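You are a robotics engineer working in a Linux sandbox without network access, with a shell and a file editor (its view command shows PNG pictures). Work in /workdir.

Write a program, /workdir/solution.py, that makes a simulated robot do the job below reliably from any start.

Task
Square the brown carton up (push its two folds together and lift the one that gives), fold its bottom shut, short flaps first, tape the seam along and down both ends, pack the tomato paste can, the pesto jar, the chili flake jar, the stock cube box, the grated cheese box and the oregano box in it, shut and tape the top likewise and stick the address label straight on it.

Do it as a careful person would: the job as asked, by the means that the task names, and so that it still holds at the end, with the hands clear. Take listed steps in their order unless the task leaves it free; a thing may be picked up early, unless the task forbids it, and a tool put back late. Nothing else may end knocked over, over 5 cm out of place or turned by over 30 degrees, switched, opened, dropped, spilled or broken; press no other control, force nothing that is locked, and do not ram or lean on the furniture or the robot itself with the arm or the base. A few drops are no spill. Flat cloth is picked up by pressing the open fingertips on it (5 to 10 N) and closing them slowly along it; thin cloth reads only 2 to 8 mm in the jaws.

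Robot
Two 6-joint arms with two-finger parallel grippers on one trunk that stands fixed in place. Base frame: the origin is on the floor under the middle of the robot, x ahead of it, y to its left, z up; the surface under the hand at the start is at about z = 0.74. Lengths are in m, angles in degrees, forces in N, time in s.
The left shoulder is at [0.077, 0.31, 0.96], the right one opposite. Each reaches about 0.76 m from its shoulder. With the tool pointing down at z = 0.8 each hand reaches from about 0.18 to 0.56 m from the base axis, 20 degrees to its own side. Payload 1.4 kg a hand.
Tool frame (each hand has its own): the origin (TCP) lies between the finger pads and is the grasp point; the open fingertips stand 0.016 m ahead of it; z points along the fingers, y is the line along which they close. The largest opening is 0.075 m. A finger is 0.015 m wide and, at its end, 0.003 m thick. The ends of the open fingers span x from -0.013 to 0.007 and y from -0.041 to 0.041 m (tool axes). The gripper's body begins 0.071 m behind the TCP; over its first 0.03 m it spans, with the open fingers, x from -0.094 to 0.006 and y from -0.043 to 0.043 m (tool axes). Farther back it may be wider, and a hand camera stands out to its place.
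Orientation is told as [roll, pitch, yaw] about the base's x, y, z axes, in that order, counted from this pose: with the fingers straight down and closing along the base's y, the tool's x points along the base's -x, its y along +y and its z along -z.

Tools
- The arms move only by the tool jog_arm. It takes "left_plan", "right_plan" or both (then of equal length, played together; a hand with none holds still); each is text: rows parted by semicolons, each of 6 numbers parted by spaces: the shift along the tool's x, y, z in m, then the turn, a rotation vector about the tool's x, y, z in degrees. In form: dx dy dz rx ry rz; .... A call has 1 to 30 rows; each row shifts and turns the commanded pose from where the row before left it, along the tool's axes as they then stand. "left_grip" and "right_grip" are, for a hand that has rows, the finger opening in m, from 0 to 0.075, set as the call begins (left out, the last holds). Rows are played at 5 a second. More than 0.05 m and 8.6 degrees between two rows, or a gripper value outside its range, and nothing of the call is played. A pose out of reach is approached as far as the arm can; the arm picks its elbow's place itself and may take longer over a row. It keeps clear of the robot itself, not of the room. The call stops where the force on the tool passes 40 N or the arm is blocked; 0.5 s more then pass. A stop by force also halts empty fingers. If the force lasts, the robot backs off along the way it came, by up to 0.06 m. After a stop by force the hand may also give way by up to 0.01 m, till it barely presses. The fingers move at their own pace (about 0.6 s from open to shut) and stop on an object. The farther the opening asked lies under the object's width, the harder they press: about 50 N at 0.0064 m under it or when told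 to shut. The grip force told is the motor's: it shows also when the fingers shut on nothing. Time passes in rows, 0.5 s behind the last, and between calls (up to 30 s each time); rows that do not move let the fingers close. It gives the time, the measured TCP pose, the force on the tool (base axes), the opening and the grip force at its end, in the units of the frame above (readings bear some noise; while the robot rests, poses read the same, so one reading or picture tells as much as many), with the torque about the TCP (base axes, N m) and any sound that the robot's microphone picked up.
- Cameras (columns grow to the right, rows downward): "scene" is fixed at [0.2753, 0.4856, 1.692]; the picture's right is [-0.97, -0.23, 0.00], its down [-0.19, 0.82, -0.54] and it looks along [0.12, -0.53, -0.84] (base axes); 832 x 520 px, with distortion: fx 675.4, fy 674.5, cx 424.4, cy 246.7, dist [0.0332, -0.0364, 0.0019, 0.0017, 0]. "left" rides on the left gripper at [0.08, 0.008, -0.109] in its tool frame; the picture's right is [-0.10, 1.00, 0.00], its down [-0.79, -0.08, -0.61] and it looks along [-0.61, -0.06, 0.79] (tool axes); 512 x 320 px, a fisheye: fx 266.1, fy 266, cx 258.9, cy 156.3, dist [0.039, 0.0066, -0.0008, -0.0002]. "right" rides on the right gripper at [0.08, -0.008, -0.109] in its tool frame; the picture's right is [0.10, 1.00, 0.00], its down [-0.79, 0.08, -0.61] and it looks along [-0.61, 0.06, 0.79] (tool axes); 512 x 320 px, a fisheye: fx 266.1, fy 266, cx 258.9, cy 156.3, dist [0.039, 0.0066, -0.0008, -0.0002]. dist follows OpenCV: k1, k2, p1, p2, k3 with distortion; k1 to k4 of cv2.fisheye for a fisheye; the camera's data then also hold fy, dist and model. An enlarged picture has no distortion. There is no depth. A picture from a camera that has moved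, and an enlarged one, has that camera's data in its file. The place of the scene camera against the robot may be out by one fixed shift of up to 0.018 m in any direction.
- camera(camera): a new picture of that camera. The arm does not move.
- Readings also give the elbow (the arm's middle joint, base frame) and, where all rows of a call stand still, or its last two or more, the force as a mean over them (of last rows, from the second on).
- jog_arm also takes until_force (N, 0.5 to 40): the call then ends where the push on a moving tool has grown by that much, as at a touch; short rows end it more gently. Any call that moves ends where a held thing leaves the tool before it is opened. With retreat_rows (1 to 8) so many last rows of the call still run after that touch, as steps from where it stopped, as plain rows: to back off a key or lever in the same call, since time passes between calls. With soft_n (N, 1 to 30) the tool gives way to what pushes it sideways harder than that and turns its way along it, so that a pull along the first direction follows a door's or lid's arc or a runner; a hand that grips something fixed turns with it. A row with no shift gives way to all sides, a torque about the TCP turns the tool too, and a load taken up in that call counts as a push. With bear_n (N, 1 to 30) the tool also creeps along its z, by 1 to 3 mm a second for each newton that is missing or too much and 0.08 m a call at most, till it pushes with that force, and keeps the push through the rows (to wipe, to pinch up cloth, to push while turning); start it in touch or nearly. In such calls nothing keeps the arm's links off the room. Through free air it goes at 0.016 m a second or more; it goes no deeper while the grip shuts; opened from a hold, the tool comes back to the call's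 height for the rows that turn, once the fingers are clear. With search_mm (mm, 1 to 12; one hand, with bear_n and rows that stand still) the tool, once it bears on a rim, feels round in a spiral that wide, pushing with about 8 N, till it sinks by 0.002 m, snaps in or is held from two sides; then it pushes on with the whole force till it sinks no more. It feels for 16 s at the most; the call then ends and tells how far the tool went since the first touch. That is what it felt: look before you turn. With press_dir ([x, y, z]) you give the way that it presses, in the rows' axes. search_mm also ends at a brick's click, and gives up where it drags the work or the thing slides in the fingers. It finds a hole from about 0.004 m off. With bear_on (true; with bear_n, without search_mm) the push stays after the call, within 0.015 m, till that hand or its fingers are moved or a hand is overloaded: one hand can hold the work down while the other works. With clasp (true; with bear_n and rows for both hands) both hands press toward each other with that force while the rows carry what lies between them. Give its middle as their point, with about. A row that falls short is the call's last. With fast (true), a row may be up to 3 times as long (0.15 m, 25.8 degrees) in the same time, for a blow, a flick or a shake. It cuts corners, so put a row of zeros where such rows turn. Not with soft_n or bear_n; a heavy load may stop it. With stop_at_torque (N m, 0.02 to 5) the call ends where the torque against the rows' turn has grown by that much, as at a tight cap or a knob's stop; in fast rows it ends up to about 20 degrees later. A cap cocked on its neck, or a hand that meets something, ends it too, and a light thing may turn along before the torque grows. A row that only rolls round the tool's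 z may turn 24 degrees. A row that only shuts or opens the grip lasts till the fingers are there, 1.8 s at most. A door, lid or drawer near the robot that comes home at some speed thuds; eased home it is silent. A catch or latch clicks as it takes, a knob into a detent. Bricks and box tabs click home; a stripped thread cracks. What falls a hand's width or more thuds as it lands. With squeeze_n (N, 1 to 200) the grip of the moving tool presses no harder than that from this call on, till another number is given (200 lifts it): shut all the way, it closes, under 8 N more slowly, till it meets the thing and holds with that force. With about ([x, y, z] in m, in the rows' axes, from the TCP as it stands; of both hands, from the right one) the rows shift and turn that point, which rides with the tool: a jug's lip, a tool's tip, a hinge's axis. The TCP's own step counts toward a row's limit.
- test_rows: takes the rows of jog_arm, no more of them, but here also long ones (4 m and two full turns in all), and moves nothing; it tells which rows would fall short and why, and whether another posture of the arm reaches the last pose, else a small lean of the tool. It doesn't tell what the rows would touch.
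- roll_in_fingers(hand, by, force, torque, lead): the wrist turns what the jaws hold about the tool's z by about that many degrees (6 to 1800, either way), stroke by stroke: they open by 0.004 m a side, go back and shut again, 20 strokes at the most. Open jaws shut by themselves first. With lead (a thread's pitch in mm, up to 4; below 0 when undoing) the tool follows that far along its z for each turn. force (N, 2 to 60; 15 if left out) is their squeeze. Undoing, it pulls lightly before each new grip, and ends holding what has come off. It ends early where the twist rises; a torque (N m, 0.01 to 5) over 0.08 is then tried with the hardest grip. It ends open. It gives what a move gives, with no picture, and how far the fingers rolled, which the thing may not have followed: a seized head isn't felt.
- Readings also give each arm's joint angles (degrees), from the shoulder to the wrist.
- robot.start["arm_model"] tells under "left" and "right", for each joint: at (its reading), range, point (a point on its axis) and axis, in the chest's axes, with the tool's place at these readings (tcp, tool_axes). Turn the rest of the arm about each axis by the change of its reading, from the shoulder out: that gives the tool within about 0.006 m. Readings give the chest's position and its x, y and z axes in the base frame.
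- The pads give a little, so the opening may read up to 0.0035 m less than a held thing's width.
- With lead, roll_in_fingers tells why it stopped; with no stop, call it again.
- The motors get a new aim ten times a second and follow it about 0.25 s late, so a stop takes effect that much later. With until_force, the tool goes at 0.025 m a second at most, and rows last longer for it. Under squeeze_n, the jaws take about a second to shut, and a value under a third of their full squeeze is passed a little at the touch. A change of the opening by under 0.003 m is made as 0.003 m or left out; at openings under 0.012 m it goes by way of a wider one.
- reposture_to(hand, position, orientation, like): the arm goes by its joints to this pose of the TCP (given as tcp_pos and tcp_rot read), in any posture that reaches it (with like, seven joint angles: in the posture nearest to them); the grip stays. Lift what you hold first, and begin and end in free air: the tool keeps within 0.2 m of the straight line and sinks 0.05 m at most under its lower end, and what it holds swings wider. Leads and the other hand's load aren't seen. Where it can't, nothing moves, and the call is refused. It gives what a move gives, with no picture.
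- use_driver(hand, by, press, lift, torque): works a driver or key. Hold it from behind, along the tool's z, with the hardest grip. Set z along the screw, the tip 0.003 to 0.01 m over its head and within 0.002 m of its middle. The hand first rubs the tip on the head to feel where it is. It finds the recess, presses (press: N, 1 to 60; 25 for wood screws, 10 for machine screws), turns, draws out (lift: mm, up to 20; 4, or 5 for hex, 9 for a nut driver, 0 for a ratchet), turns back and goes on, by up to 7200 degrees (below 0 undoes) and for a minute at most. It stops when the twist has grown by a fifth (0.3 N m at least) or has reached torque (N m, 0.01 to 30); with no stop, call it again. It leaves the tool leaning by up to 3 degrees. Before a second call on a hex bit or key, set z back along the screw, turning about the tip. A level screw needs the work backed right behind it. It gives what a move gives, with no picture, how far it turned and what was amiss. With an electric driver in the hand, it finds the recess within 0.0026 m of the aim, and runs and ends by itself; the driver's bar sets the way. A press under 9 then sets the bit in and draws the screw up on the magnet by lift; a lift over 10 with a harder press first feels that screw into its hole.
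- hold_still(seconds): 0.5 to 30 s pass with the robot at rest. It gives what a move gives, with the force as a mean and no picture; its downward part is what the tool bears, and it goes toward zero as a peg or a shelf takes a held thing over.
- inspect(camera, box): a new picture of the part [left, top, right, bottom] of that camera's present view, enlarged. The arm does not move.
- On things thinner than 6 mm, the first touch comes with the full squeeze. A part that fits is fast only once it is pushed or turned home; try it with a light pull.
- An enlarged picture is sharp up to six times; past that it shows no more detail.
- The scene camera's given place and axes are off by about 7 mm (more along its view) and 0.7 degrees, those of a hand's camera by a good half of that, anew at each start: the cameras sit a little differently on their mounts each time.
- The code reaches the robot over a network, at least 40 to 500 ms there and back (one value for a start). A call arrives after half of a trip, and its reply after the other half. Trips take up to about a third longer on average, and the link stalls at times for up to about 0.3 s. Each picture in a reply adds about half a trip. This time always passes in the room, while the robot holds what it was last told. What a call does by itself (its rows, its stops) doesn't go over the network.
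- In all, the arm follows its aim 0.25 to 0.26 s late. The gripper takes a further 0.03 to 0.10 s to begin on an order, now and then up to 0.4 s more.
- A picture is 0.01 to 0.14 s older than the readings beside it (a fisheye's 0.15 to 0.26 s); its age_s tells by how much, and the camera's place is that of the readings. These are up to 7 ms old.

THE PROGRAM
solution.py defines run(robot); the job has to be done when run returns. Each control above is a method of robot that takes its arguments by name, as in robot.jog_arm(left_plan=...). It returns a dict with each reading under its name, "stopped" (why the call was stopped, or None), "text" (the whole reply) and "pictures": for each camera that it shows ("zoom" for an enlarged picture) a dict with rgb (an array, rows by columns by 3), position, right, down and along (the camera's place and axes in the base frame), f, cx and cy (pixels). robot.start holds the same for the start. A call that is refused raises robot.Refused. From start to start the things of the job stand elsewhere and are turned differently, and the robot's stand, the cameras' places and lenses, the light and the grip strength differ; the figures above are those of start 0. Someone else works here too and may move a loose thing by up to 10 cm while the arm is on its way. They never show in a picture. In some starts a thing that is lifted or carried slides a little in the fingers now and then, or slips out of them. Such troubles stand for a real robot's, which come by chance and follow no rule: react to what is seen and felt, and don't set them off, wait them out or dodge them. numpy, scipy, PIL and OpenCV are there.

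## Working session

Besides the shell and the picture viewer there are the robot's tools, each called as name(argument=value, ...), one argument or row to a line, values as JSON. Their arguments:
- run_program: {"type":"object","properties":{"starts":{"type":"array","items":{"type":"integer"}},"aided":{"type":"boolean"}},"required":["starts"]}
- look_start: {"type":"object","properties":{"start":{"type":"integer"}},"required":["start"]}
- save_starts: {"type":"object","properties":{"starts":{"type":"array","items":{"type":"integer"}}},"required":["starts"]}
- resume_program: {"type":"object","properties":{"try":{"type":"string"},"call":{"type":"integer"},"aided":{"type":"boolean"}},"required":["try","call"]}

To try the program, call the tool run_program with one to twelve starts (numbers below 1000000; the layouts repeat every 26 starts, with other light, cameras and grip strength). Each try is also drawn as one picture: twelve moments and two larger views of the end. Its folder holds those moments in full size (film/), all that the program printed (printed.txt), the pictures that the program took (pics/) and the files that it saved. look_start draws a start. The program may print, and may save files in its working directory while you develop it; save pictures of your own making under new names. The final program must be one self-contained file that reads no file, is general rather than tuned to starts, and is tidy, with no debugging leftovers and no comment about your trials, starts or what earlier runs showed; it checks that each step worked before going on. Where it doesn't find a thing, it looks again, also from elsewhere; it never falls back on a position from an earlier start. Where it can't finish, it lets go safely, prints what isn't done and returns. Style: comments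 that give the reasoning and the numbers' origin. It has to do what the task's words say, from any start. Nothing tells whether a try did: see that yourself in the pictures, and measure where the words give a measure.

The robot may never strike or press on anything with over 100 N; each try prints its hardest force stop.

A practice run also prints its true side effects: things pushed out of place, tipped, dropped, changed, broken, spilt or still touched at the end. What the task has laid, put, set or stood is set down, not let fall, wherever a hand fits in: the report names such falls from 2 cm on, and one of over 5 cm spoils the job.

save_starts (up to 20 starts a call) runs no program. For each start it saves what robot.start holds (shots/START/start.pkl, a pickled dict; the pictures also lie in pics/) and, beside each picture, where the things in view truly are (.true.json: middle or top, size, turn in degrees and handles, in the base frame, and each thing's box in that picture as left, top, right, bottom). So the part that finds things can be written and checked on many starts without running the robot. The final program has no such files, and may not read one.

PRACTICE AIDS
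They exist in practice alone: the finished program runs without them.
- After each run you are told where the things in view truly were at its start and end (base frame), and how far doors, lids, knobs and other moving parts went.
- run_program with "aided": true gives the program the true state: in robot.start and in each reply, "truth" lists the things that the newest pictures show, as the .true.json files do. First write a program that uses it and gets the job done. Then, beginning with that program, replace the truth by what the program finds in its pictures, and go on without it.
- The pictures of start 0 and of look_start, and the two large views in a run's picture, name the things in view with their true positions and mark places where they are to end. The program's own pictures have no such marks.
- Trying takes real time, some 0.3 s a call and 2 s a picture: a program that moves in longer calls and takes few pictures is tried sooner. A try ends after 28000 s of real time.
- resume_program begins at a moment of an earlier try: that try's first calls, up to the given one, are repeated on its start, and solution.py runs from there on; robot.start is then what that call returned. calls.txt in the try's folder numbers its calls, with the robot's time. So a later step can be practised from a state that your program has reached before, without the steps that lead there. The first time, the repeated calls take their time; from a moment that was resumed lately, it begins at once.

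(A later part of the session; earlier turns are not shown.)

```bash
cd /workdir && cat src/pack.py
```

```text
# Size (mm; no width: round), the colour of the top, and the slot in the carton: mm along and across from
# its middle, turn of the thing and lean of the hand (degrees), and the grip's shift along the thing (mm).
# Between the upright flaps the hand has only 10 mm to spare; this order and these slots are what leaves
# it most room, by a search over the models of hand, carton and goods.
GOODS = {'stock cube box': ((66, 42, 30), YELLOW, (-70, -32, 13, 35, 18)),
         'grated cheese box': ((60, 45, 58), BLUE, (-73, 30, -4, 35, 15)),
         'tomato paste can': ((53, 0, 62), METAL, (69, -42, -33, -20, 0)),
         'pesto jar': ((54, 0, 66), GREEN, (46, 30, 18, -12, 0)),
         'oregano box': ((56, 36, 50), WHITE, (4, -28, 3, 7, -4)),
         'chili flake jar': ((42, 0, 70), ORANGE, (-12, 27, -3, 6, 0))}
FLOOR = TABLE + 2 * BOARD


def half_of(name):
    return np.array(GOODS[name][0]) / 2000


def tops_of(name, foot):
    """What to look for.  The can's lid only mirrors the room, so it is known by its red side."""
    (length, width, height), colour = 2 * half_of(name), GOODS[name][1]
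    return [part(0, 0, foot + height, length, width, colour)] + [part(0, 0, foot + 0.01, length, 0, RED)] * (colour == METAL)


def over_board(job, points):
    """How far inside the outline of the goods' board the points lie; negative outside."""
    T, half = job.things['goods board']
    return -distances(np.column_stack([np.atleast_2d(points)[:, :3], np.zeros(len(np.atleast_2d(points)))]), [(T, half + Z)])


def standing(job, name, T):
    """The thing upright at the place of T, on the board or beside it."""
    foot = TABLE if 'goods board' in job.things and over_board(job, T[:3, 3]) < 0 else BOARD_TOP
    return shifted(T, (foot + half_of(name)[2] - T[2, 3]) * Z), half_of(name)


def find_goods(job, views, low, high):
    """The goods that are not yet packed; the pale ones last, when the others' places are ruled out."""
    taken = []
    for name in sorted(set(GOODS) - set(job.packed), key=lambda n: (GOODS[n][1] == WHITE, GOODS[n][1] == METAL, n)):
        parts = tops_of(name, BOARD_TOP)
        T = job.seek(LEFT, name, views, parts, low, high, range(0, 180, 10) if half_of(name)[1] else (0,), taken, 0.27, 0.002)
        job.things[name] = standing(job, name, refine(views, parts[:1], T)[0])
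        taken.append(job.things[name])


def look_at_goods(job):
    """Find them anew, up to 0.12 m from where they were."""
    places = np.array([job.things[name][0][:2, 3] for name in GOODS if name not in job.packed])
    low, high = places.min(0) - 0.12, places.max(0) + 0.12
    find_goods(job, job.look(LEFT, area(low, high, TABLE + 0.05), 3), low, high)


def glance(views, name, solid, reach):
    """The thing's pose if the views show it within `reach` of where it is thought to be, or else None."""
    T, half = solid
    parts = tops_of(name, T[2, 3] - half[2])
    score, found = find(views, parts, T[:2, 3] - reach, T[:2, 3] + reach, yaw_of(T) + np.arange(-10, 11, 5) * bool(half[1]))
    trace('glance', None, name, score, found[:3, 3] - T[:3, 3])  #D
    return shifted(found, T[2, 3] * Z) if score > 0.25 else None


def grip_on(solid, azimuth, lean, offset=0.0):
    T, half = solid
    R = rot(Z, azimuth)
    return pose(T[:3, 3] + (half[2] - 0.005) * Z + offset * R[:, 0], R @ rot(Y, lean) @ np.diag([1.0, -1.0, -1.0]))


def slot(carton, name, change=(0, 0, 0, 0)):
    """The thing in its slot, and the tool's pose on it."""
    along, across, yaw, lean, offset = GOODS[name][2]
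    Q, half = rot(Z, carton.place[2] + 90), half_of(name)
    yaw += carton.place[2] + 90 + change[2]
    solid = pose(vec(*carton.place[:2], FLOOR + half[2]) + Q @ vec(along / 1000 + change[0], across / 1000 + change[1], 0), rot(Z, yaw)), half
    return solid, grip_on(solid, yaw, lean + change[3], offset / 1000)


def width_in(solid, T):
    """What the jaws of a tool at T close on."""
    F, half = solid
    return 2 * half[0] if half[1] == 0 else 2 * np.abs(T[:3, 1] @ F[:3, :3]) @ half


def best_grip(job, name, solid, grips):
    """Cost and pose of the grip that has most room for the open fingers and for the joints; over 1 is too tight."""
    arm, solids = job.arms[LEFT], TRUNK + job.others(name, 'goods board') + job.carton.panels
    best = (np.inf, None)
    for cost, T in sorted(((strain(arm, T) + strain(arm, shifted(T, 0.02 * Z)), T) for T in grips), key=first):
        if cost < best[0]:
            best = min(best, (cost + crowding(arm_balls(LEFT, T, min(OPEN, width_in(solid, T) + 0.022)), solids), T), key=first)
    return best


def grips_on(solid, leans, offset=0.0, every=180):
    return [grip_on(solid, yaw_of(solid[0]) + a, lean, offset) for a in range(0, 360, every if solid[1][1] else 15) for lean in leans]


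def take(job, name, T):
    """Grip a thing with the tool at T and lift it, unless a last look shows that it has been moved."""
    bot, arm, solid = job.bot, job.arms[LEFT], job.things[name]
    width = width_in(solid, T)
    gap = min(OPEN, width + 0.022)
    down = way_up(arm, T, gap, None, job.everything(), 0.866 - T[2, 3])[::-1]
    job.travel({LEFT: down[0]}, {LEFT: gap}, rest=2)
    if glance([bot.picture(LEFT)], name, solid, 0.007) is None:
        raise Trouble('the %s is no longer where it was' % name)
    bot.move({LEFT: down[:-2]})
    bot.steer({LEFT: [Key(F) for F in down[-2:]]})
    bot.move({LEFT: [arm.goal]}, {LEFT: 0.0}, rest=5, squeeze_n=20)
    if not arm.holds(width):
        bot.move({LEFT: [arm.goal]}, {LEFT: gap}, rest=4)
        bot.move({LEFT: down[::-1]})
        raise Trouble('the fingers did not close on the %s' % name)
    arm.load, arm.weight = carried(skin(solid), inv(T)), (1.0, apply(inv(T), solid[0][:3, 3]))
    bot.move({LEFT: way_up(arm, T, width, arm.load, job.around(name, 'goods board') + job.carton.panels, 0.09)[1:]})


def put(job, name, solid, T, solids, rise, over=None):
    """Lower the held thing by `rise` between the solids, let go and come up again; `over` is a check before that."""
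    bot, arm, width = job.bot, job.arms[LEFT], width_in(solid, T)
    down = way_up(arm, T, width, arm.load, solids, rise)[::-1]
    up = way_up(arm, T, width + 0.007, None, solids + [solid], rise)
    bot.travel({LEFT: down[0]}, job.around(name) + job.carton.panels, rest=2)
    if over and not over():
        return False
    bot.move({LEFT: down[:-4]})
    bot.steer({LEFT: [Key(F) for F in down[-5:]]})
    if not arm.holds(width):
        raise Trouble('the %s has left the fingers' % name)
    arm.load = arm.weight = None
    bot.move({LEFT: [arm.goal]}, {LEFT: width + 0.007}, rest=3)
    bot.move({LEFT: up[1:]})
    return True


def restage(job, name, wanted):
    """Set a thing down where, and turned so that, the hand can take it with one of the wanted grips."""
    solid, others = job.things[name], job.others(name, 'goods board') + job.carton.panels
    cost, T = best_grip(job, name, solid, grips_on(solid, range(0, 46, 5), every=90))
    best, middle = (np.inf,), solid[0][:3, 3]
    for x, y in sorted(itertools.product(job.table_edge + np.arange(0.05, 0.31, 0.025), np.arange(0.0, 0.56, 0.025)),
                       key=lambda spot: math.dist(spot, middle[:2])):
        for turn in (0, -30, 30, -60, 60, -90, 90):
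            there = standing(job, name, pose((x, y, 0), rot(Z, turn) @ solid[0][:3, :3]))
            inside = over_board(job, skin(there))
            if (inside.min() > -0.004 or inside.max() < -0.01) and clearance(skin(there), others) > 0.025:
                F = there[0] @ inv(solid[0]) @ T
                total = best_grip(job, name, there, [F])[0]
                if total < best[0]:
                    best = min(best, (total + best_grip(job, name, there, wanted(there))[0], there, F), key=first)
        if best[0] < 0.3:
            break
    trace('note', job, 'restage', name, cost, best[0])  #D
    if max(cost, best[0]) > 1.5:
        raise Trouble('the hand finds no room to take the %s' % name)
    take(job, name, T)
    put(job, name, *best[1:], job.around(name, 'goods board') + job.carton.panels, 0.07)
    job.things[name] = best[1]


def pack_next(job, carton):
    """Pack the next of the goods.  The carton has to stand where the left hand reaches all slots still empty."""
    bot, arm = job.bot, job.arms[LEFT]
    name, *later = [name for name in GOODS if name not in job.packed]
    yield min(arm.margin(shifted(slot(carton, other)[1], h * Z)) for other in (name, *later) for h in (0, 0.045)) / 5
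    yield

    def inside():
        """All that the hand meets in the carton: walls, top flaps and the goods packed so far."""
        return (TRUNK + [panel for i, panel in enumerate(job.carton.panels) if i % 3 != 1]
                + [(job.carton.T @ F, half_of(other)) for other, F in job.packed.items()])

    def cost(change):
        there, T = slot(carton, name, change)
        return (crowding(arm_balls(LEFT, T, width_in(there, T) + 0.006, carried(skin(there), inv(T))), inside()) + strain(arm, T)
                + sum(crowding(skin(there), [slot(carton, other)[0]]) for other in later))

    def wanted(solid):
        return grips_on(solid, [GOODS[name][2][3] + change[3]], GOODS[name][2][4] / 1000)

    def still_there():
        share, seen = fit_carton([bot.picture(LEFT)], job.carton, 0.01, 0.01)
        trace('note', job, 'over', share, 1000 * (seen.place - job.carton.place))  #D
        return share > 0.5 and np.linalg.norm(seen.middle - job.carton.middle) < 0.005

    change = least(cost, (0.004, 0.004, 5, 4))
    job.park(RIGHT)
    if best_grip(job, name, job.things[name], wanted(job.things[name]))[0] > 1.0:
        restage(job, name, wanted)
    take(job, name, best_grip(job, name, job.things[name], wanted(job.things[name]))[1])
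    if not put(job, name, *slot(job.carton, name, change), inside(), 0.2, still_there):
        job.look_at_carton()
        put(job, name, *slot(job.carton, name, change), inside(), 0.2)
    there = slot(job.carton, name, change)[0]
    del job.things[name]
    seen = glance(job.look(LEFT, skin(there)[2::3, :3], distance=0.3), name, there, 0.02)
    job.packed[name] = inv(job.carton.T) @ (there[0] if seen is None else seen)


def pack(job, liked):
    if not job.goods_seen:
        look_at_goods(job)
    job.goods_seen = False
    job.do(pack_next, liked)
    job.goods_seen = True
```

```bash
cd /workdir && cat src/fit.py src/see.py
```

```text
def card_edge(view, pixels, normals, reach):
    """How much each place along the normals looks like brown card ending in front of something pale."""
    s = np.arange(-reach - 6, reach + 6.01, 0.5)
    places = pixels[:, None] + s[None, :, None] * normals[:, None]
    colour = np.log(view.sample(places, view.smooth) + 8)
    warm = colour[..., 0] - colour[..., 2]          # card reads 0.8 to 1.0, the table 0.2 to 0.35
    blue = np.exp(colour[..., 2])
    rise = (blue[:, 14:-10] - blue[:, 10:-14]) / blue[:, 16:-8]
    score = np.clip(rise, 0, 1) * (warm[:, :-24] > 0.58) * (warm[:, 18:-6] < 0.55)
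    return score * view.visible(places[:, 12:-12])


def any_edge(view, pixels, normals, reach):
    """How sharply the colour changes at each place along the normals."""
    places = pixels[:, None] + np.arange(-reach - 1, reach + 1.01, 0.5)[None, :, None] * normals[:, None]
    colour = np.log(view.sample(places, view.smooth) + 8)
    return np.tanh(1.5 * np.linalg.norm(colour[:, 4:] - colour[:, :-4], axis=2)) * view.visible(places[:, 2:-2])


def fit_outline(views, model, x0, sigma, reaches=(40, 12, 5, 3), edge=card_edge, lines=outline, extra=None, start=None):
    """Fit parameters x so that a model's outline lies on the edges seen.

    model(x) gives the boxes and a camera pose for each view; sigma is how far x may lie from x0;
    extra(x) gives further misfits, in units of their errors.
    Returns x, its covariance and, per view, the share of outline points that found an edge.
    """
    x0, sigma = np.asarray(x0, float), np.asarray(sigma, float)
    x, rng = x0 if start is None else start, np.random.default_rng(0)
    for reach in reaches:
        boxes, cameras = model(x)
        seen = [lines(v, c, boxes) for v, c in zip(views, cameras)]
        if sum(len(s[0]) for s in seen) < 12:
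            return x, np.diag(sigma ** 2), [0.0] * len(views)
        columns = []
        for step in np.diag(sigma * 0.01):
            moved, cameras = model(x + step)
            columns.append(np.concatenate([((v.project(placed(moved, o, p), c) - px) * n).sum(1)
                                           for v, c, (o, p, px, n) in zip(views, cameras, seen)]) * 100)
        J = np.column_stack(columns)
        score = np.vstack([edge(v, s[2], s[3], reach) for v, s in zip(views, seen) if len(s[0])])
        here = (x - x0) / sigma
        if reach > 15:
            x = x + sigma * vote(J, score, here, rng)
            continue
        offset, strength = peaks(score)
        found = strength > 0.12
        move, prior, pull = np.zeros(len(x)), np.eye(len(x)), -here
        if extra:
            misfit = extra(x)
            K = np.column_stack([(extra(x + step) - misfit) * 100 for step in np.diag(sigma * 0.01)])
            prior, pull = prior + K.T @ K, pull - K.T @ misfit
        for scale in (reach / 2, reach / 4, max(reach / 8, 0.5)):
            weight = found / (1 + ((offset - J @ move) / scale) ** 2) ** 2
            # Neighbouring points share their errors, so each counts as if it were good to 2 pixels only.
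            H = J.T @ (J * weight[:, None]) / 4 + prior
            move = np.linalg.solve(H, J.T @ (weight * offset) / 4 + pull)
        x = x + sigma * move
    good = found & (np.abs(offset - J @ move) < 1.5)
    parts = np.split(good, np.cumsum([len(s[0]) for s in seen])[:-1])
    return x, np.linalg.inv(H) * np.outer(sigma, sigma), [p.sum() / max(len(p), 1) for p in parts]


def peaks(score):
    """Place (pixels from the middle) and height of each row's best edge, nearer ones preferred."""
    middle = (score.shape[1] - 1) / 2
    i = np.argmax(score * (1 - 0.4 * np.abs(np.arange(score.shape[1]) - middle) / middle), 1)
    window = np.clip(i[:, None] + np.arange(-3, 4), 0, score.shape[1] - 1)
    near = np.take_along_axis(score, window, 1)
    top = near.max(1)
    weight = np.maximum(near - 0.5 * top[:, None], 0) + 1e-9
    return ((window * weight).sum(1) / weight.sum(1) - middle) / 2, top


def vote(J, score, here, rng):
    """Coarse search: the step (in sigmas) that lays most outline points near an edge."""
    rows = np.arange(len(score))[::max(1, len(score) // 250)]
    middle = (score.shape[1] - 1) // 2
    hit = (score[rows] > 0.12).astype(np.float32)
    tries = rng.normal(size=(3000, J.shape[1])) - here
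    for width, spread in ((14, 0.35), (8, 0.15), (4, 0.06), (2, 0.0)):
        soft = cv2.blur(cv2.dilate(hit, np.ones((1, 2 * width + 1))), (2 * width + 1, 1))
        soft[:, [0, -1]] = 0
        place = np.clip(np.rint(2 * tries @ J[rows].T).astype(int) + middle, 0, 2 * middle)
        merit = soft[np.arange(len(rows)), place].mean(1) - 0.003 * ((tries + here) ** 2).sum(1)
        best = tries[np.argsort(-merit)[:20]]
        tries = np.vstack([best, np.repeat(best, 60, 0) + spread * rng.normal(size=(1200, J.shape[1]))])
    return best[0]


APEXES = vec([0.007, -0.039, 0.016], [0.007, 0.039, 0.016])     # the open fingers' corners nearest the camera
SIGHT = rot(X, 14) @ Z              # a hand camera's line of sight that passes just over the fingertips


def lookouts(arm, target, direction, distances, cone):
    """Reachable tool poses that have the target in sight, within `cone` degrees of that direction."""
    R = ORIENTATIONS[ORIENTATIONS @ SIGHT @ unit(direction) > math.cos(math.radians(cone))]
    far = np.random.default_rng(0).uniform(*distances, (len(R), 1))
    T = poses(target - far * (R @ SIGHT), R) @ inv(arm.mount)
    return T[joint_margin(inverse(arm.hand, T)) > 7]


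def is_free(arm, T, obstacles, avoid):
    balls = arm.balls(T, OPEN)
    return clearance(balls, obstacles) > 0.03 and apart(balls, avoid) > 0.05 and arm.margin(T) > 5


def vantage(arm, points, wanted, direction, distance, obstacles, avoid):
    """The free pose that shows most of the wanted points, as nearly along that direction and from that far as can be."""
    target = wanted @ points / wanted.sum()
    T = lookouts(arm, target, direction, (0.75 * distance, 1.3 * distance), 60)
    cameras = T @ arm.mount
    local = (points - cameras[:, None, :3, 3]) @ cameras[:, :3, :3]
    shown = arm.lens.visible(arm.lens.project(local, np.eye(4))) @ wanted / wanted.sum()
    sight = target - cameras[:, :3, 3]
    merit = shown + unit(sight) @ unit(direction) - 0.5 * np.abs(np.linalg.norm(sight, axis=1) / distance - 1)
    merit -= np.abs(inverse(arm.hand, T) - arm.q).max(1) / 2000
    for i in np.argsort(-merit):
        if is_free(arm, T[i], obstacles, avoid):
            return T[i]
    raise Trouble('the %s hand finds no place to look from' % arm.hand)


def spread_out(hand, frames, count):
    """Those of the poses that differ most in their joint angles, in an order that makes a short way."""
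    q = inverse(hand, np.array(frames)) * vec(2, 2, 1.5, 1, 1, 0.6)
    chosen = [int(np.argmin(np.linalg.norm(q - np.median(q, 0), axis=1)))]
    while len(chosen) < min(count, len(frames)):
        chosen.append(int(np.argmax(cdist(q, q[chosen]).min(1))))
    order = min(itertools.permutations(chosen), key=lambda o: np.abs(np.diff(q[list(o)], axis=0)).max(1).sum())
    return [frames[i] for i in order]


class Grid:
    """A level raster over the table, on which pictures are laid as if seen from straight above."""

    def __init__(self, low, high, cell):
        self.low, self.cell = np.asarray(low, float), cell
        self.xy = np.stack(np.meshgrid(*(np.arange(a, b, cell) for a, b in zip(low, high)), indexing='ij'), -1)

    def lay(self, view, height):
        """The colours at that height, and where the view shows them."""
        pixels = view.project(np.dstack([self.xy, np.full(self.xy.shape[:2], height)]))
        return view.sample(pixels, view.smooth), view.visible(pixels)

    def match(self, image, template, angles):
        """Best score and x, y, angle of a template(x, y) laid over the image."""
        half = int(0.26 / self.cell)
        xy = np.stack(np.meshgrid(*[np.arange(-half, half + 1) * self.cell] * 2, indexing='ij'), -1)
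        best = (-np.inf, None)
        for angle in angles:
            local = xy @ rot(Z, angle)[:2, :2]
            kernel = template(local[..., 0], local[..., 1]).astype(np.float32)
            score = cv2.filter2D(image.astype(np.float32), -1, kernel / np.abs(kernel).sum(), borderType=cv2.BORDER_CONSTANT)
            i = np.unravel_index(np.argmax(score), score.shape)
            if score[i] > best[0]:
                best = (score[i], vec(*self.xy[i], angle))
        return best


def warmth(colour):
    return np.log((colour[..., 0] + 8) / (colour[..., 2] + 8))


def rectangle(x, y, length, width):
    return (np.abs(x) < length / 2) & (np.abs(y) < width / 2)


def find_flat_carton(views):
    """Rough x, y, angle of the flat carton: the one big brown rectangle on the table."""
    grid = Grid((0.15, -0.6), (0.8, 0.45), 0.005)
    votes, seen = 0.0, 0.0
    for view in views:
        colour, visible = grid.lay(view, TABLE + 0.008)
        votes, seen = votes + visible * np.where(warmth(colour) > 0.6, 1.0, -1.0), seen + visible
    size = HEIGHT + 2 * FLAP, LENGTH + WIDTH
    score, place = grid.match(votes / np.maximum(seen, 1), lambda a, b: 2.0 * rectangle(a, b, *size)
                                      - rectangle(a, b, size[0] + 0.06, size[1] + 0.06), range(-48, 49, 3))
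    if score < 0.5:
        raise Trouble('no flat carton in view')
    return place


def fingertips(views, guesses):
    """Pixels of the two open fingertips; they stay dark in all views while the background changes."""
    pale = np.max([v.smooth.max(2) for v in views], 0)
    tips = []
    for u, v in np.rint(guesses).astype(int):
        window = cv2.resize(pale[v - 30:v + 40, u - 34:u + 34], None, fx=4, fy=4)
        level = (np.percentile(window[-60:], 10) + np.median(window[:40])) / 2
        _, parts = cv2.connectedComponents((window < level).astype(np.uint8))
        rows, columns = np.nonzero(parts == np.bincount(parts[-1][parts[-1] > 0]).argmax())
        tips.append((u - 34.4 + columns[rows < rows.min() + 20].mean() / 4, v - 30.5 + rows.min() / 4))
    return np.array(tips)


def calibrate(bot, views, place):
    """Fit both arms' errors and the flat carton's place to the hand cameras' views of its outline.

    The fingertips, seen in the same views, tie each camera to its fingers.
    """
    own = {h: [v for v in views if v.hand == h] for h in HANDS}
    tips = {h: fingertips(own[h], own[h][0].project(APEXES, bot.arms[h].mount)) for h in HANDS}

    def errors(x):
        return {LEFT: x[3:21], RIGHT: x[21:]}

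    def model(x):
        return Carton(x[:3]).panels, [bot.arms[v.hand].camera(v.q, errors(x)[v.hand]) for v in views]

    def tip_misfit(x):
        return np.concatenate([(own[h][0].project(APEXES, bot.arms[h].mount @ small_pose(e[12:])) - tips[h]).ravel()
                               for h, e in errors(x).items()]) / 0.7

    # Each view is first placed by itself, for the readings may be six degrees out.
    panels, alone = Carton(place).panels, []
    for view in views:
        x, _, share = fit_outline([view], lambda x: (panels, [view.T @ small_pose(x)]), np.zeros(6),
                                  [0.012] * 3 + [3.0] * 3, (45, 20, 10, 5, 3))
        if share[0] > 0.5:
            points = placed(panels, *outline(view, view.T @ small_pose(x), panels, 0.03)[:2])
            alone.append((view, points, view.project(points, view.T @ small_pose(x))))
    x0, sigma = np.r_[place, ERROR_MEAN, ERROR_MEAN], np.r_[0.03, 0.03, 5.0, ERROR_SPREAD, ERROR_SPREAD]

    def rough_misfit(u):
        x = x0 + sigma * u
        moved = Carton(x[:3]).T @ inv(Carton(place).T)
        return np.concatenate([u, tip_misfit(x)] + [
            (v.project(apply(moved, points), bot.arms[v.hand].camera(v.q, errors(x)[v.hand])) - pixels).ravel() / 5
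            for v, points, pixels in alone])

    x = x0 + sigma * least_squares(rough_misfit, np.zeros(len(x0)), loss='soft_l1', max_nfev=12).x
    x, _, shares = fit_outline(views, model, x0, sigma, (8, 4, 3), extra=tip_misfit, start=x)
    if min(np.median([s for s, v in zip(shares, views) if v.hand == h]) for h in HANDS) < 0.5:
        raise Trouble('the views of the flat carton do not fit together')
    for hand, error in errors(x).items():
        arm = bot.arms[hand]
        arm.error = error
        arm.goal = Key(arm.tool())
    for view in views:
        view.T = bot.arms[view.hand].camera(view.q)
    return x[:3]


def place_roughly(views, carton):
    """The place within 0.12 m at which most of the carton's edges lie on brown in all views."""
    home = carton.at((0, 0, 0))
    points = np.vstack([apply(F, half * vec(a, 0, b) * 0.93) for F, half in home.panels for a in (-1, 0, 1) for b in (-1, 1)])
    brown = [cv2.blur(np.where(v.hidden, 0.7, warmth(v.smooth) > 0.58).astype(np.float32), (5, 5)) - 0.7 for v in views]
    rng, scale = np.random.default_rng(0), vec(0.05, 0.05, 10)
    tries = rng.normal(size=(1500, 3))
    for spread in (0.3, 0.12, 0.05, 0.0):
        places = carton.place + scale * tries
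        world = points @ Rotation.from_euler('z', places[:, 2:], degrees=True).as_matrix().transpose(0, 2, 1)
        world += places[:, None] * (1, 1, 0)
        merit = sum(v.sample(v.project(world), b).mean(1) for v, b in zip(views, brown)) - 0.003 * (tries ** 2).sum(1)
        best = tries[np.argsort(-merit)[:12]]
        tries = np.vstack([best, np.repeat(best, 40, 0) + spread * rng.normal(size=(480, 3))])
    return carton.at(carton.place + scale * best[0])


def fit_carton(views, guess, give=3.0, flap_give=6.0):
    """The carton that fits the views best, and the share of its outline that they show.

    Its shear may differ from the guess by `give` degrees or so, a flap that is not taped down by `flap_give`.
    """
    loose = [f for f in FLAPS if guess.angle(*f) != 90.0]

    def carton(x):
        return Carton(x[:3], guess.turns, x[3], {**guess.flaps, **dict(zip(loose, x[4:]))})

    def fit(start, reaches):
        x, _, shares = fit_outline(views, lambda x: (carton(x).panels, [v.T for v in views]),
                                   np.r_[start.place, start.shear, [guess.angle(*f) for f in loose]],
                                   [0.012, 0.012, 4.0, give] + [flap_give] * len(loose), reaches)
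        return np.mean(shares), carton(x)

    # With its bottom open the carton stays at any shear that it is pushed to, from 60 degrees up.
    limp = guess.limp and guess.shear > 45
    starts = [guess] + [place_roughly(views, guess.sheared(guess.shear + more)) for more in (0, -12, -24, 12)[:4 if limp else 1]]
    best = max((fit(start, (24, 10, 5, 3)) for start in starts), key=first)
    return max(best, fit(best[1], (10, 5, 3)), key=lambda found: found[0] - 0.03 * (found is best))
```

```bash
cd /workdir && cat src/shape.py src/find.py src/main.py dev.py
```

```text
# The carton, between its creases: length, width, height, flap length, board thickness.
LENGTH, WIDTH, HEIGHT, FLAP, BOARD = 0.24, 0.17, 0.101, 0.085, 0.0035
TABLE = 0.74
HALF = vec(LENGTH / 2 + BOARD, WIDTH / 2 + BOARD, HEIGHT / 2 + BOARD / 2)     # of the shut carton, outside
WALLS = ('front', 'left', 'back', 'right')
LONG, SHORT = WALLS[::2], WALLS[1::2]
BOTTOM, TOP = -1, 1
FLAPS = [(wall, end) for wall in WALLS for end in (BOTTOM, TOP)]
FLAT = 2.3                          # degrees the flat carton's walls stand open by themselves
CORNERS = np.array(list(itertools.product((-1, 1), repeat=3)))


def carton_panels(T, shear=90.0, flaps=None):
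    """The twelve panels as (pose, half sizes).

    T is the carton's middle: x along it to the left wall, y from the front wall to the
    back wall, z from the bottom to the top.  flaps maps (wall, -1 bottom or +1 top) to degrees folded in.
    """
    a = math.radians(shear)
    lean = WIDTH * vec(-math.cos(a), math.sin(a), 0)
    left, right = (LENGTH * X - lean) / 2, (-LENGTH * X - lean) / 2
    panels = []
    for wall, p, q in zip(WALLS, (right, left, left + lean, right + lean), (left, left + lean, right + lean, right)):
        span = np.linalg.norm(q - p)
        along = (q - p) / span
        inward = np.cross(Z, along)
        middle = (p + q) / 2 - inward * BOARD / 2
        half_height = HEIGHT / 2 - (BOARD if wall in ('left', 'right') else 0)
        panels.append((T @ pose(middle, np.column_stack([along, inward, Z])), vec(span / 2, BOARD / 2, half_height)))
        for end in (-1, 1):
            b = math.radians((flaps or {}).get((wall, end), 0.0))
            out = end * Z * math.cos(b) + inward * math.sin(b)
            frame = pose(middle + end * half_height * Z + out * FLAP / 2,
                         np.column_stack([along, np.cross(out, along), out]))
            panels.append((T @ frame, vec(span / 2 - 0.003, BOARD / 2, FLAP / 2)))
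    return panels


class Carton:
    """The carton at rest with its middle over x, y, turned by phi from lying along the base's y.

    turns counts quarter turns away from the robot: 0 on its front wall with the bottom towards the robot,
    1 bottom up on its open top flaps, 2 on its back wall, 3 on its shut bottom.
    """

    def __init__(self, place, turns=0, shear=FLAT, flaps=None):
        self.place, self.turns, self.shear, self.flaps = vec(*place), turns % 4, shear, flaps or {}
        self.limp = self.angle('left', BOTTOM) < 45         # nothing keeps it from shearing yet
        self.across, self.along, _ = rot(Z, place[2]).T
        lying = BOARD + WIDTH / 2 * math.sin(math.radians(shear))
        self.middle = vec(*place[:2], TABLE + (lying, HEIGHT / 2 + FLAP, lying, HALF[2])[self.turns])
        self.T = pose(self.middle, rot(Z, place[2]) @ rot(Y, 90 * turns) @ np.column_stack([Y, Z, X]))

    def panels(self):
        return carton_panels(self.T, self.shear, self.flaps)

    def corners(self):
        return np.vstack([apply(F, half * CORNERS) for F, half in self.panels])

    def at(self, place, turns=0):
        return Carton(place, self.turns + turns, self.shear, self.flaps)

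    def sheared(self, shear):
        return Carton(self.place, self.turns, shear, self.flaps)

    def folded(self, walls, end, angle):
        return Carton(self.place, self.turns, self.shear, {**self.flaps, **{(wall, end): angle for wall in walls}})

    def flap(self, wall, end):
        return self.panels[3 * WALLS.index(wall) + (3 + end) // 2]

    def angle(self, wall, end):
        return self.flaps.get((wall, end), 0.0)


def ray_hits(origin, rays, boxes):
    """Distance along each ray to the first box (infinite where it meets none)."""
    nearest = np.full(len(rays), np.inf)
    for T, half in boxes:
        o = (origin - T[:3, 3]) @ T[:3, :3]
        d = rays @ T[:3, :3]
        d = np.where(np.abs(d) < 1e-9, 1e-9, d)
        t0, t1 = (-half - o) / d, (half - o) / d
        enter, leave = np.minimum(t0, t1).max(1), np.maximum(t0, t1).min(1)
        nearest = np.where((enter < leave) & (enter > 0), np.minimum(nearest, enter), nearest)
    return nearest


def outline(view, camera, boxes, spacing=0.008):
    """Points of the boxes' outline in a view: box numbers, places in those boxes, pixels, outward normals."""
    owner, local, step = [], [], []
    for i, (_, half) in enumerate(boxes):
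        for k in range(3):
            count = int(2 * half[k] / spacing)
            for s1, s2 in ((1, 1), (1, -1), (-1, 1), (-1, -1)) if count else ():
                p = np.tile(half * np.roll([0, s1, s2], k), (count, 1))
                p[:, k] = half[k] * ((np.arange(count) + 0.5) * 2 / count - 1)
                owner += [i] * count
                local.append(p)
                step.append(np.tile(np.eye(3)[k] * 1e-3, (count, 1)))
    owner, local, step = np.array(owner), np.vstack(local), np.vstack(step)
    world = placed(boxes, owner, local)
    pixels = view.project(world, camera)
    tangent = view.project(placed(boxes, owner, local + step), camera) - pixels
    keep = view.visible(pixels) & (np.linalg.norm(tangent, axis=1) > 0.1)
    owner, local, pixels, tangent = owner[keep], local[keep], pixels[keep], tangent[keep]
    normals = unit(tangent[:, ::-1] * [1, -1])

    def covered(offset):
        return np.isfinite(ray_hits(camera[:3, 3], view.rays(pixels + offset * normals, camera), boxes))

    # Slots a few pixels wide show nothing of the background, so the outside must be clear for some way.
    ahead, behind = covered(0.15), covered(-0.15)
    keep = (ahead != behind) & ~np.where(ahead, covered(-5), covered(5))
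    normals = np.where(ahead[:, None], -normals, normals)
    return owner[keep], local[keep], pixels[keep], normals[keep]


def placed(boxes, owner, local):
    frames = np.array([T for T, _ in boxes])[owner]
    return np.einsum('nij,nj->ni', frames[:, :3, :3], local) + frames[:, :3, 3]


def ring(half, spacing):
    """Points round the top of a solid, in its own frame, and their outward directions."""
    if half[1] == 0:
        out = np.array([rot(Z, a)[:, 0] for a in np.arange(0, 360, math.degrees(spacing / half[0]))])
        return out * half[0] + half[2] * Z, out
    points, out = [], []
    for normal, along in ((X, Y), (-X, Y), (Y, X), (-Y, X)):
        steps = np.arange(spacing - along @ half, along @ half - spacing / 2, spacing)
        points += [(normal + Z) * half + s * along for s in steps]
        out += [normal] * len(steps)
    return np.array(points), np.array(out)


def rims(view, camera, solids):
    """Like outline, for the edges round the solids' tops."""
    rings = [ring(half, 0.004) for _, half in solids]
    owner = np.concatenate([np.full(len(points), i) for i, (points, _) in enumerate(rings)])
    local, out = (np.vstack(parts) for parts in zip(*rings))
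    pixels = view.project(placed(solids, owner, local), camera)
    tangent = view.project(placed(solids, owner, local + 1e-3 * np.cross(Z, out)), camera) - pixels
    keep = view.visible(pixels)
    return owner[keep], local[keep], pixels[keep], unit(tangent[keep, ::-1] * [1, -1])


def yaw_of(T):
    return math.degrees(math.atan2(T[1, 0], T[0, 0]))


# Colours as the cameras show them: log red / green, log blue / green and log green, then the spread of each.
RED, WHITE, DARK, WOOD = (1.15, -0.27, 4, 0.35, 0.3, 1), (0.08, -0.1, 5.4, 0.13, 0.15, 0.4), (0.1, -0.05, 4.1, 0.15, 0.15, 0.5), \
    (0.27, -0.47, 5.05, 0.1, 0.18, 0.5)
YELLOW, GREEN, ORANGE, BLUE = (0.15, -1.2, 5.4, 0.15, 0.55, 0.4), (-0.34, -0.55, 4.7, 0.2, 0.25, 0.6), \
    (0.46, -1.15, 5.05, 0.16, 0.4, 0.4), (-0.1, 0.45, 4.3, 0.2, 0.3, 0.9)
METAL = (0.18, -0.2, 5.2, 0.2, 0.25, 0.6)


def likeness(rgb, colour):
    r, g, b = np.moveaxis(np.log(rgb + 8), -1, 0)
    return np.exp(-0.5 * (((np.stack([r - g, b - g, g], -1) - colour[:3]) / colour[3:]) ** 2).sum(-1))


def part(x, y, top, length, width, colour=None):
    """A flat top in its thing's frame; with no width a disc, with no length a mere edge."""
    return (pose((x, y, top)), vec(length, width, 0) / 2), colour


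def evidence(views, grid, height, colour):
    """What the views agree on at that height: edges (their direction as a doubled angle) and that colour."""
    maps, weights = 0.0, 0.0
    for view in views:
        rgb, visible = grid.lay(view, height)
        gx, gy = (cv2.Sobel(np.log(rgb + 8), -1, a, b, scale=0.125) for a, b in ((0, 1), (1, 0)))
        xx, xy, yy = (gx * gx).sum(2), (gx * gy).sum(2), (gy * gy).sum(2)
        strength = xx + yy + 0.05 ** 2
        away = np.linalg.norm(grid.xy - view.T[:2, 3], axis=2) ** 2 + (view.T[2, 3] - height) ** 2
        weight = cv2.erode(visible.astype(np.uint8), None) * (view.T[2, 3] - height) / away ** 2
        maps = maps + weight * np.array([(xx - yy) / strength, 2 * xy / strength, likeness(rgb, colour) if colour else 0 * xx])
        weights = weights + weight
    return (maps / (weights + 1.0)).astype(np.float32)


def find(views, parts, low, high, angles=(0,), taken=(), cell=0.002):
    """Score (edges times colour, 1 at best) and pose of a thing whose origin lies between low and high."""
    size = max(np.linalg.norm(T[:2, 3]) + np.linalg.norm(half) for (T, half), _ in parts) + 2 * cell
    grid, n = Grid(np.subtract(low, size), np.add(high, size), cell), int(size / cell)
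    maps = [evidence(views, grid, T[2, 3], colour) for (T, _), colour in parts]
    allowed = np.all((grid.xy >= low) & (grid.xy <= high), -1)
    if taken:
        spots = np.column_stack([grid.xy.reshape(-1, 2), np.tile([TABLE + 0.01, 0], (allowed.size, 1))])
        allowed &= distances(spots, taken).reshape(allowed.shape) > 0.012
    best = (-np.inf, None)
    for angle in angles:
        score = 0.0
        for ((T, half), colour), layers in zip(parts, maps):
            points, out = ring(half, cell / 2)
            cells = np.rint((points + T[:3, 3]) @ rot(Z, angle)[:2].T / cell).astype(int) + n
            doubled = 2 * (np.arctan2(out[:, 1], out[:, 0]) + math.radians(angle))
            kernels = np.zeros((3, 2 * n + 1, 2 * n + 1), np.float32)
            for kernel, values in zip(kernels, (np.cos(doubled), np.sin(doubled))):
                np.add.at(kernel, tuple(cells.T), values / len(cells))
            cv2.fillConvexPoly(kernels[2], cv2.convexHull(cells[:, ::-1].astype(np.int32)), 1)
            kernels[2] /= kernels[2].sum()
            cosines, sines, filled = (cv2.filter2D(m, -1, k) for m, k in zip(layers, kernels))
            score = score + (cosines + sines) * (np.sqrt(np.abs(filled)) if colour else 1) / len(parts)
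        i = np.unravel_index(np.argmax(np.where(allowed, score, -np.inf)), allowed.shape)
        best = max(best, (score[i], pose((*grid.xy[i], 0), rot(Z, angle))), key=first)
    return best


def refine(views, parts, T):
    """The pose fitted to the tops' edges (its z is how much higher they lie), and the share of edges found."""
    def moved(x):
        return pose(T[:3, 3] + x[:3], rot(Z, x[3]) @ T[:3, :3])

    x, _, shares = fit_outline(views, lambda x: ([(moved(x) @ F, half) for (F, half), _ in parts], [v.T for v in views]),
                               np.zeros(4), (0.004, 0.004, 0.003, 4), (4, 3), any_edge, rims)
    return moved(x), max(shares)


def stages(job):
    """The job in order: each step's name, a check whether it is done, and a try at it.

    The places named (x, y, phi) are the middles of the regions in which the arms reach all that the step needs.
    """
    def rests(turns):
        return lambda: job.carton.turns == turns

    def folded(walls, end, angle):
        return lambda: min(job.carton.angle(wall, end) for wall in walls) > angle

    def lane(x):
        return [(x, job.carton.place[1], 0)]

    def by_the_goods():
        return [(job.table_edge + 0.06, 0.05, 0)]

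    return [
        ('find the things', lambda: 'clutter' not in job.things, lambda: survey(job)),
        ('open the carton', lambda: job.carton.shear > 45, lambda: job.do(opening, lane(0.5))),
        ('stand it bottom up', rests(1), lambda: turn_on(job, [(0.42, -0.06, 0)])),
        ('square it', lambda: abs(job.carton.shear - 90) < 7, lambda: job.do(twist_square, [(0.42, -0.06, 0)])),
        # The short flaps have to spring back to about level, or the long ones would jam on them.
        ('fold the short bottom flaps', folded(SHORT, BOTTOM, 78), lambda: job.do(fold, [(0.42, -0.06, 0)], SHORT, BOTTOM, 147)),
        ('fold the long bottom flaps', folded(LONG, BOTTOM, 42), lambda: job.do(fold, [(0.45, -0.11, 36)], LONG, BOTTOM, 90)),
        ('tape the bottom', folded(LONG, BOTTOM, 80), lambda: seal(job, BOTTOM, [(0.47, -0.12, 30), (0.46, -0.11, 10), (0.48, -0.07, 38)])),
        ('lay it on its back', rests(2), lambda: turn_on(job, lane(0.52))),
        ('stand it on its bottom', rests(3), lambda: turn_on(job, by_the_goods())),
        *(('pack the ' + name, lambda name=name: name in job.packed, lambda: pack(job, by_the_goods())) for name in GOODS),
        ('fold the short top flaps', folded(SHORT, TOP, 55), lambda: job.do(fold, [(0.42, -0.06, 22)], SHORT, TOP, 107)),
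        ('fold the long top flaps', folded(LONG, TOP, 42), lambda: job.do(close_top, [(0.44, -0.06, 26)])),
        ('tape the top', folded(LONG, TOP, 80), lambda: seal(job, TOP, [(0.5, -0.135, 8), (0.535, -0.08, 18)])),
        ('put the tape gun back', lambda: job.gun_home is None, lambda: return_gun(job)),
        ('stick the label on', lambda: job.label_skew is not None, lambda: label_carton(job, [(0.48, -0.1, 0)]))]


def accomplish(job, done, attempt):
    """Try a step till it is seen to be done; after a mishap get clear and see how the carton stands."""
    mishap = False
    for _ in range(5):
        try:
            if mishap:
                job.withdraw()
                if 'clutter' not in job.things:
                    job.look_at_carton()
            mishap = False
            if not done():
                attempt()
        except (Trouble, job.bot.robot.Refused) as trouble:
            print('Backing off:', trouble)
            mishap = True
        if not mishap and done():
            return True
    return False


def run(robot):
    job = Job(robot)
    todo = stages(job)
    while todo and accomplish(job, *todo[0][1:]):
        del todo[0]
    job.park(*HANDS)
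    print('Not done: ' + ', '.join(name for name, _, _ in todo) if todo else 'All done.')
import sys, os, json, pickle, glob
sys.path.insert(0,'/workdir')
exec(open('/workdir/src/kin.py').read()); exec(open('/workdir/src/cam.py').read())
for _f in ('shape','fit','body','bot','see','find'): exec(open(f'/workdir/src/{_f}.py').read())
from PIL import Image, ImageDraw
from tools_montage import montage
np.set_printoptions(precision=4,suppress=True,linewidth=170)
def loadview(f):
    d=json.load(open(f[:-4]+'.json')); d['rgb']=np.array(Image.open(f).convert('RGB')); return View(d)
def q6(r,h):
    q=r[h+'_joint angles']; return np.array(q[:2]+q[3:])
def truth0(s):
    T={}
    for c in ('scene','left','right'):
        for t in json.load(open(f'/workdir/shots/{s%26}/pics/000_{c}.true.json'))['things']: T[t['name']]=t
    return T
def last(n=1):
    return sorted(glob.glob('/workdir/runs/*'),key=lambda f:int(os.path.basename(f).split('_')[0]))[-n]

def overlay(V,cam,boxes,scale=1):
    im=cv2.resize(V.rgb,None,fx=scale,fy=scale,interpolation=cv2.INTER_CUBIC).copy()
    o,l,px,n=outline(V,cam,boxes,0.005)
    for p in px: cv2.circle(im,tuple(np.rint((p+0.5)*scale-0.5).astype(int)),1,(0,255,0),-1)
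    return im
def sheet(ims,cols,out='/workdir/tmp/m.png'):
    h=max(i.shape[0] for i in ims); w=max(i.shape[1] for i in ims); rows=-(-len(ims)//cols)
    S=np.zeros((rows*h,cols*w,3),np.uint8)
    for k,i in enumerate(ims): S[k//cols*h:k//cols*h+i.shape[0],k%cols*w:k%cols*w+i.shape[1]]=i
    Image.fromarray(S).save(out)
CAL={**pickle.load(open('/workdir/tmp/cal_a.pkl','rb')),**pickle.load(open('/workdir/tmp/cal_b.pkl','rb'))}
def views_of(n):
    d=glob.glob('/workdir/runs/07[89]_start%d'%n)[0]; out={}; arms={}
    for h in HANDS: A=arms[h]=Arm.__new__(Arm); A.hand=h; A.error,A.mount=CAL[n][h]
    for k,vs in pickle.load(open(d+'/views.pkl','rb')).items():
        out[k]=[]
        for a in vs:
            V=View.__new__(View); V.__dict__.update(a); V.smooth=cv2.GaussianBlur(V.rgb.astype(np.float32),(0,0),0.7); out[k].append(V)
            if V.hand:
                V.old=V.T; V.T=arms[V.hand].camera(V.q)
                if k.endswith('zoom'): W=out[k[:-5]][-1]; V.T=W.T@inv(W.old)@V.old
    return out,json.load(open(d+'/truth.json'))
DATA=[n for n in range(25) if n not in (7,23,14,24)]
def kept(run,n):
    f=glob.glob('/workdir/runs/%s*/views_%04d_*.pkl'%(run,n))[0]; vs,T=pickle.load(open(f,'rb')); out=[]
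    for a in vs:
        V=View.__new__(View); V.__dict__.update(a); V.smooth=cv2.GaussianBlur(V.rgb.astype(np.float32),(0,0),0.7); out.append(V)
    return out,T
```

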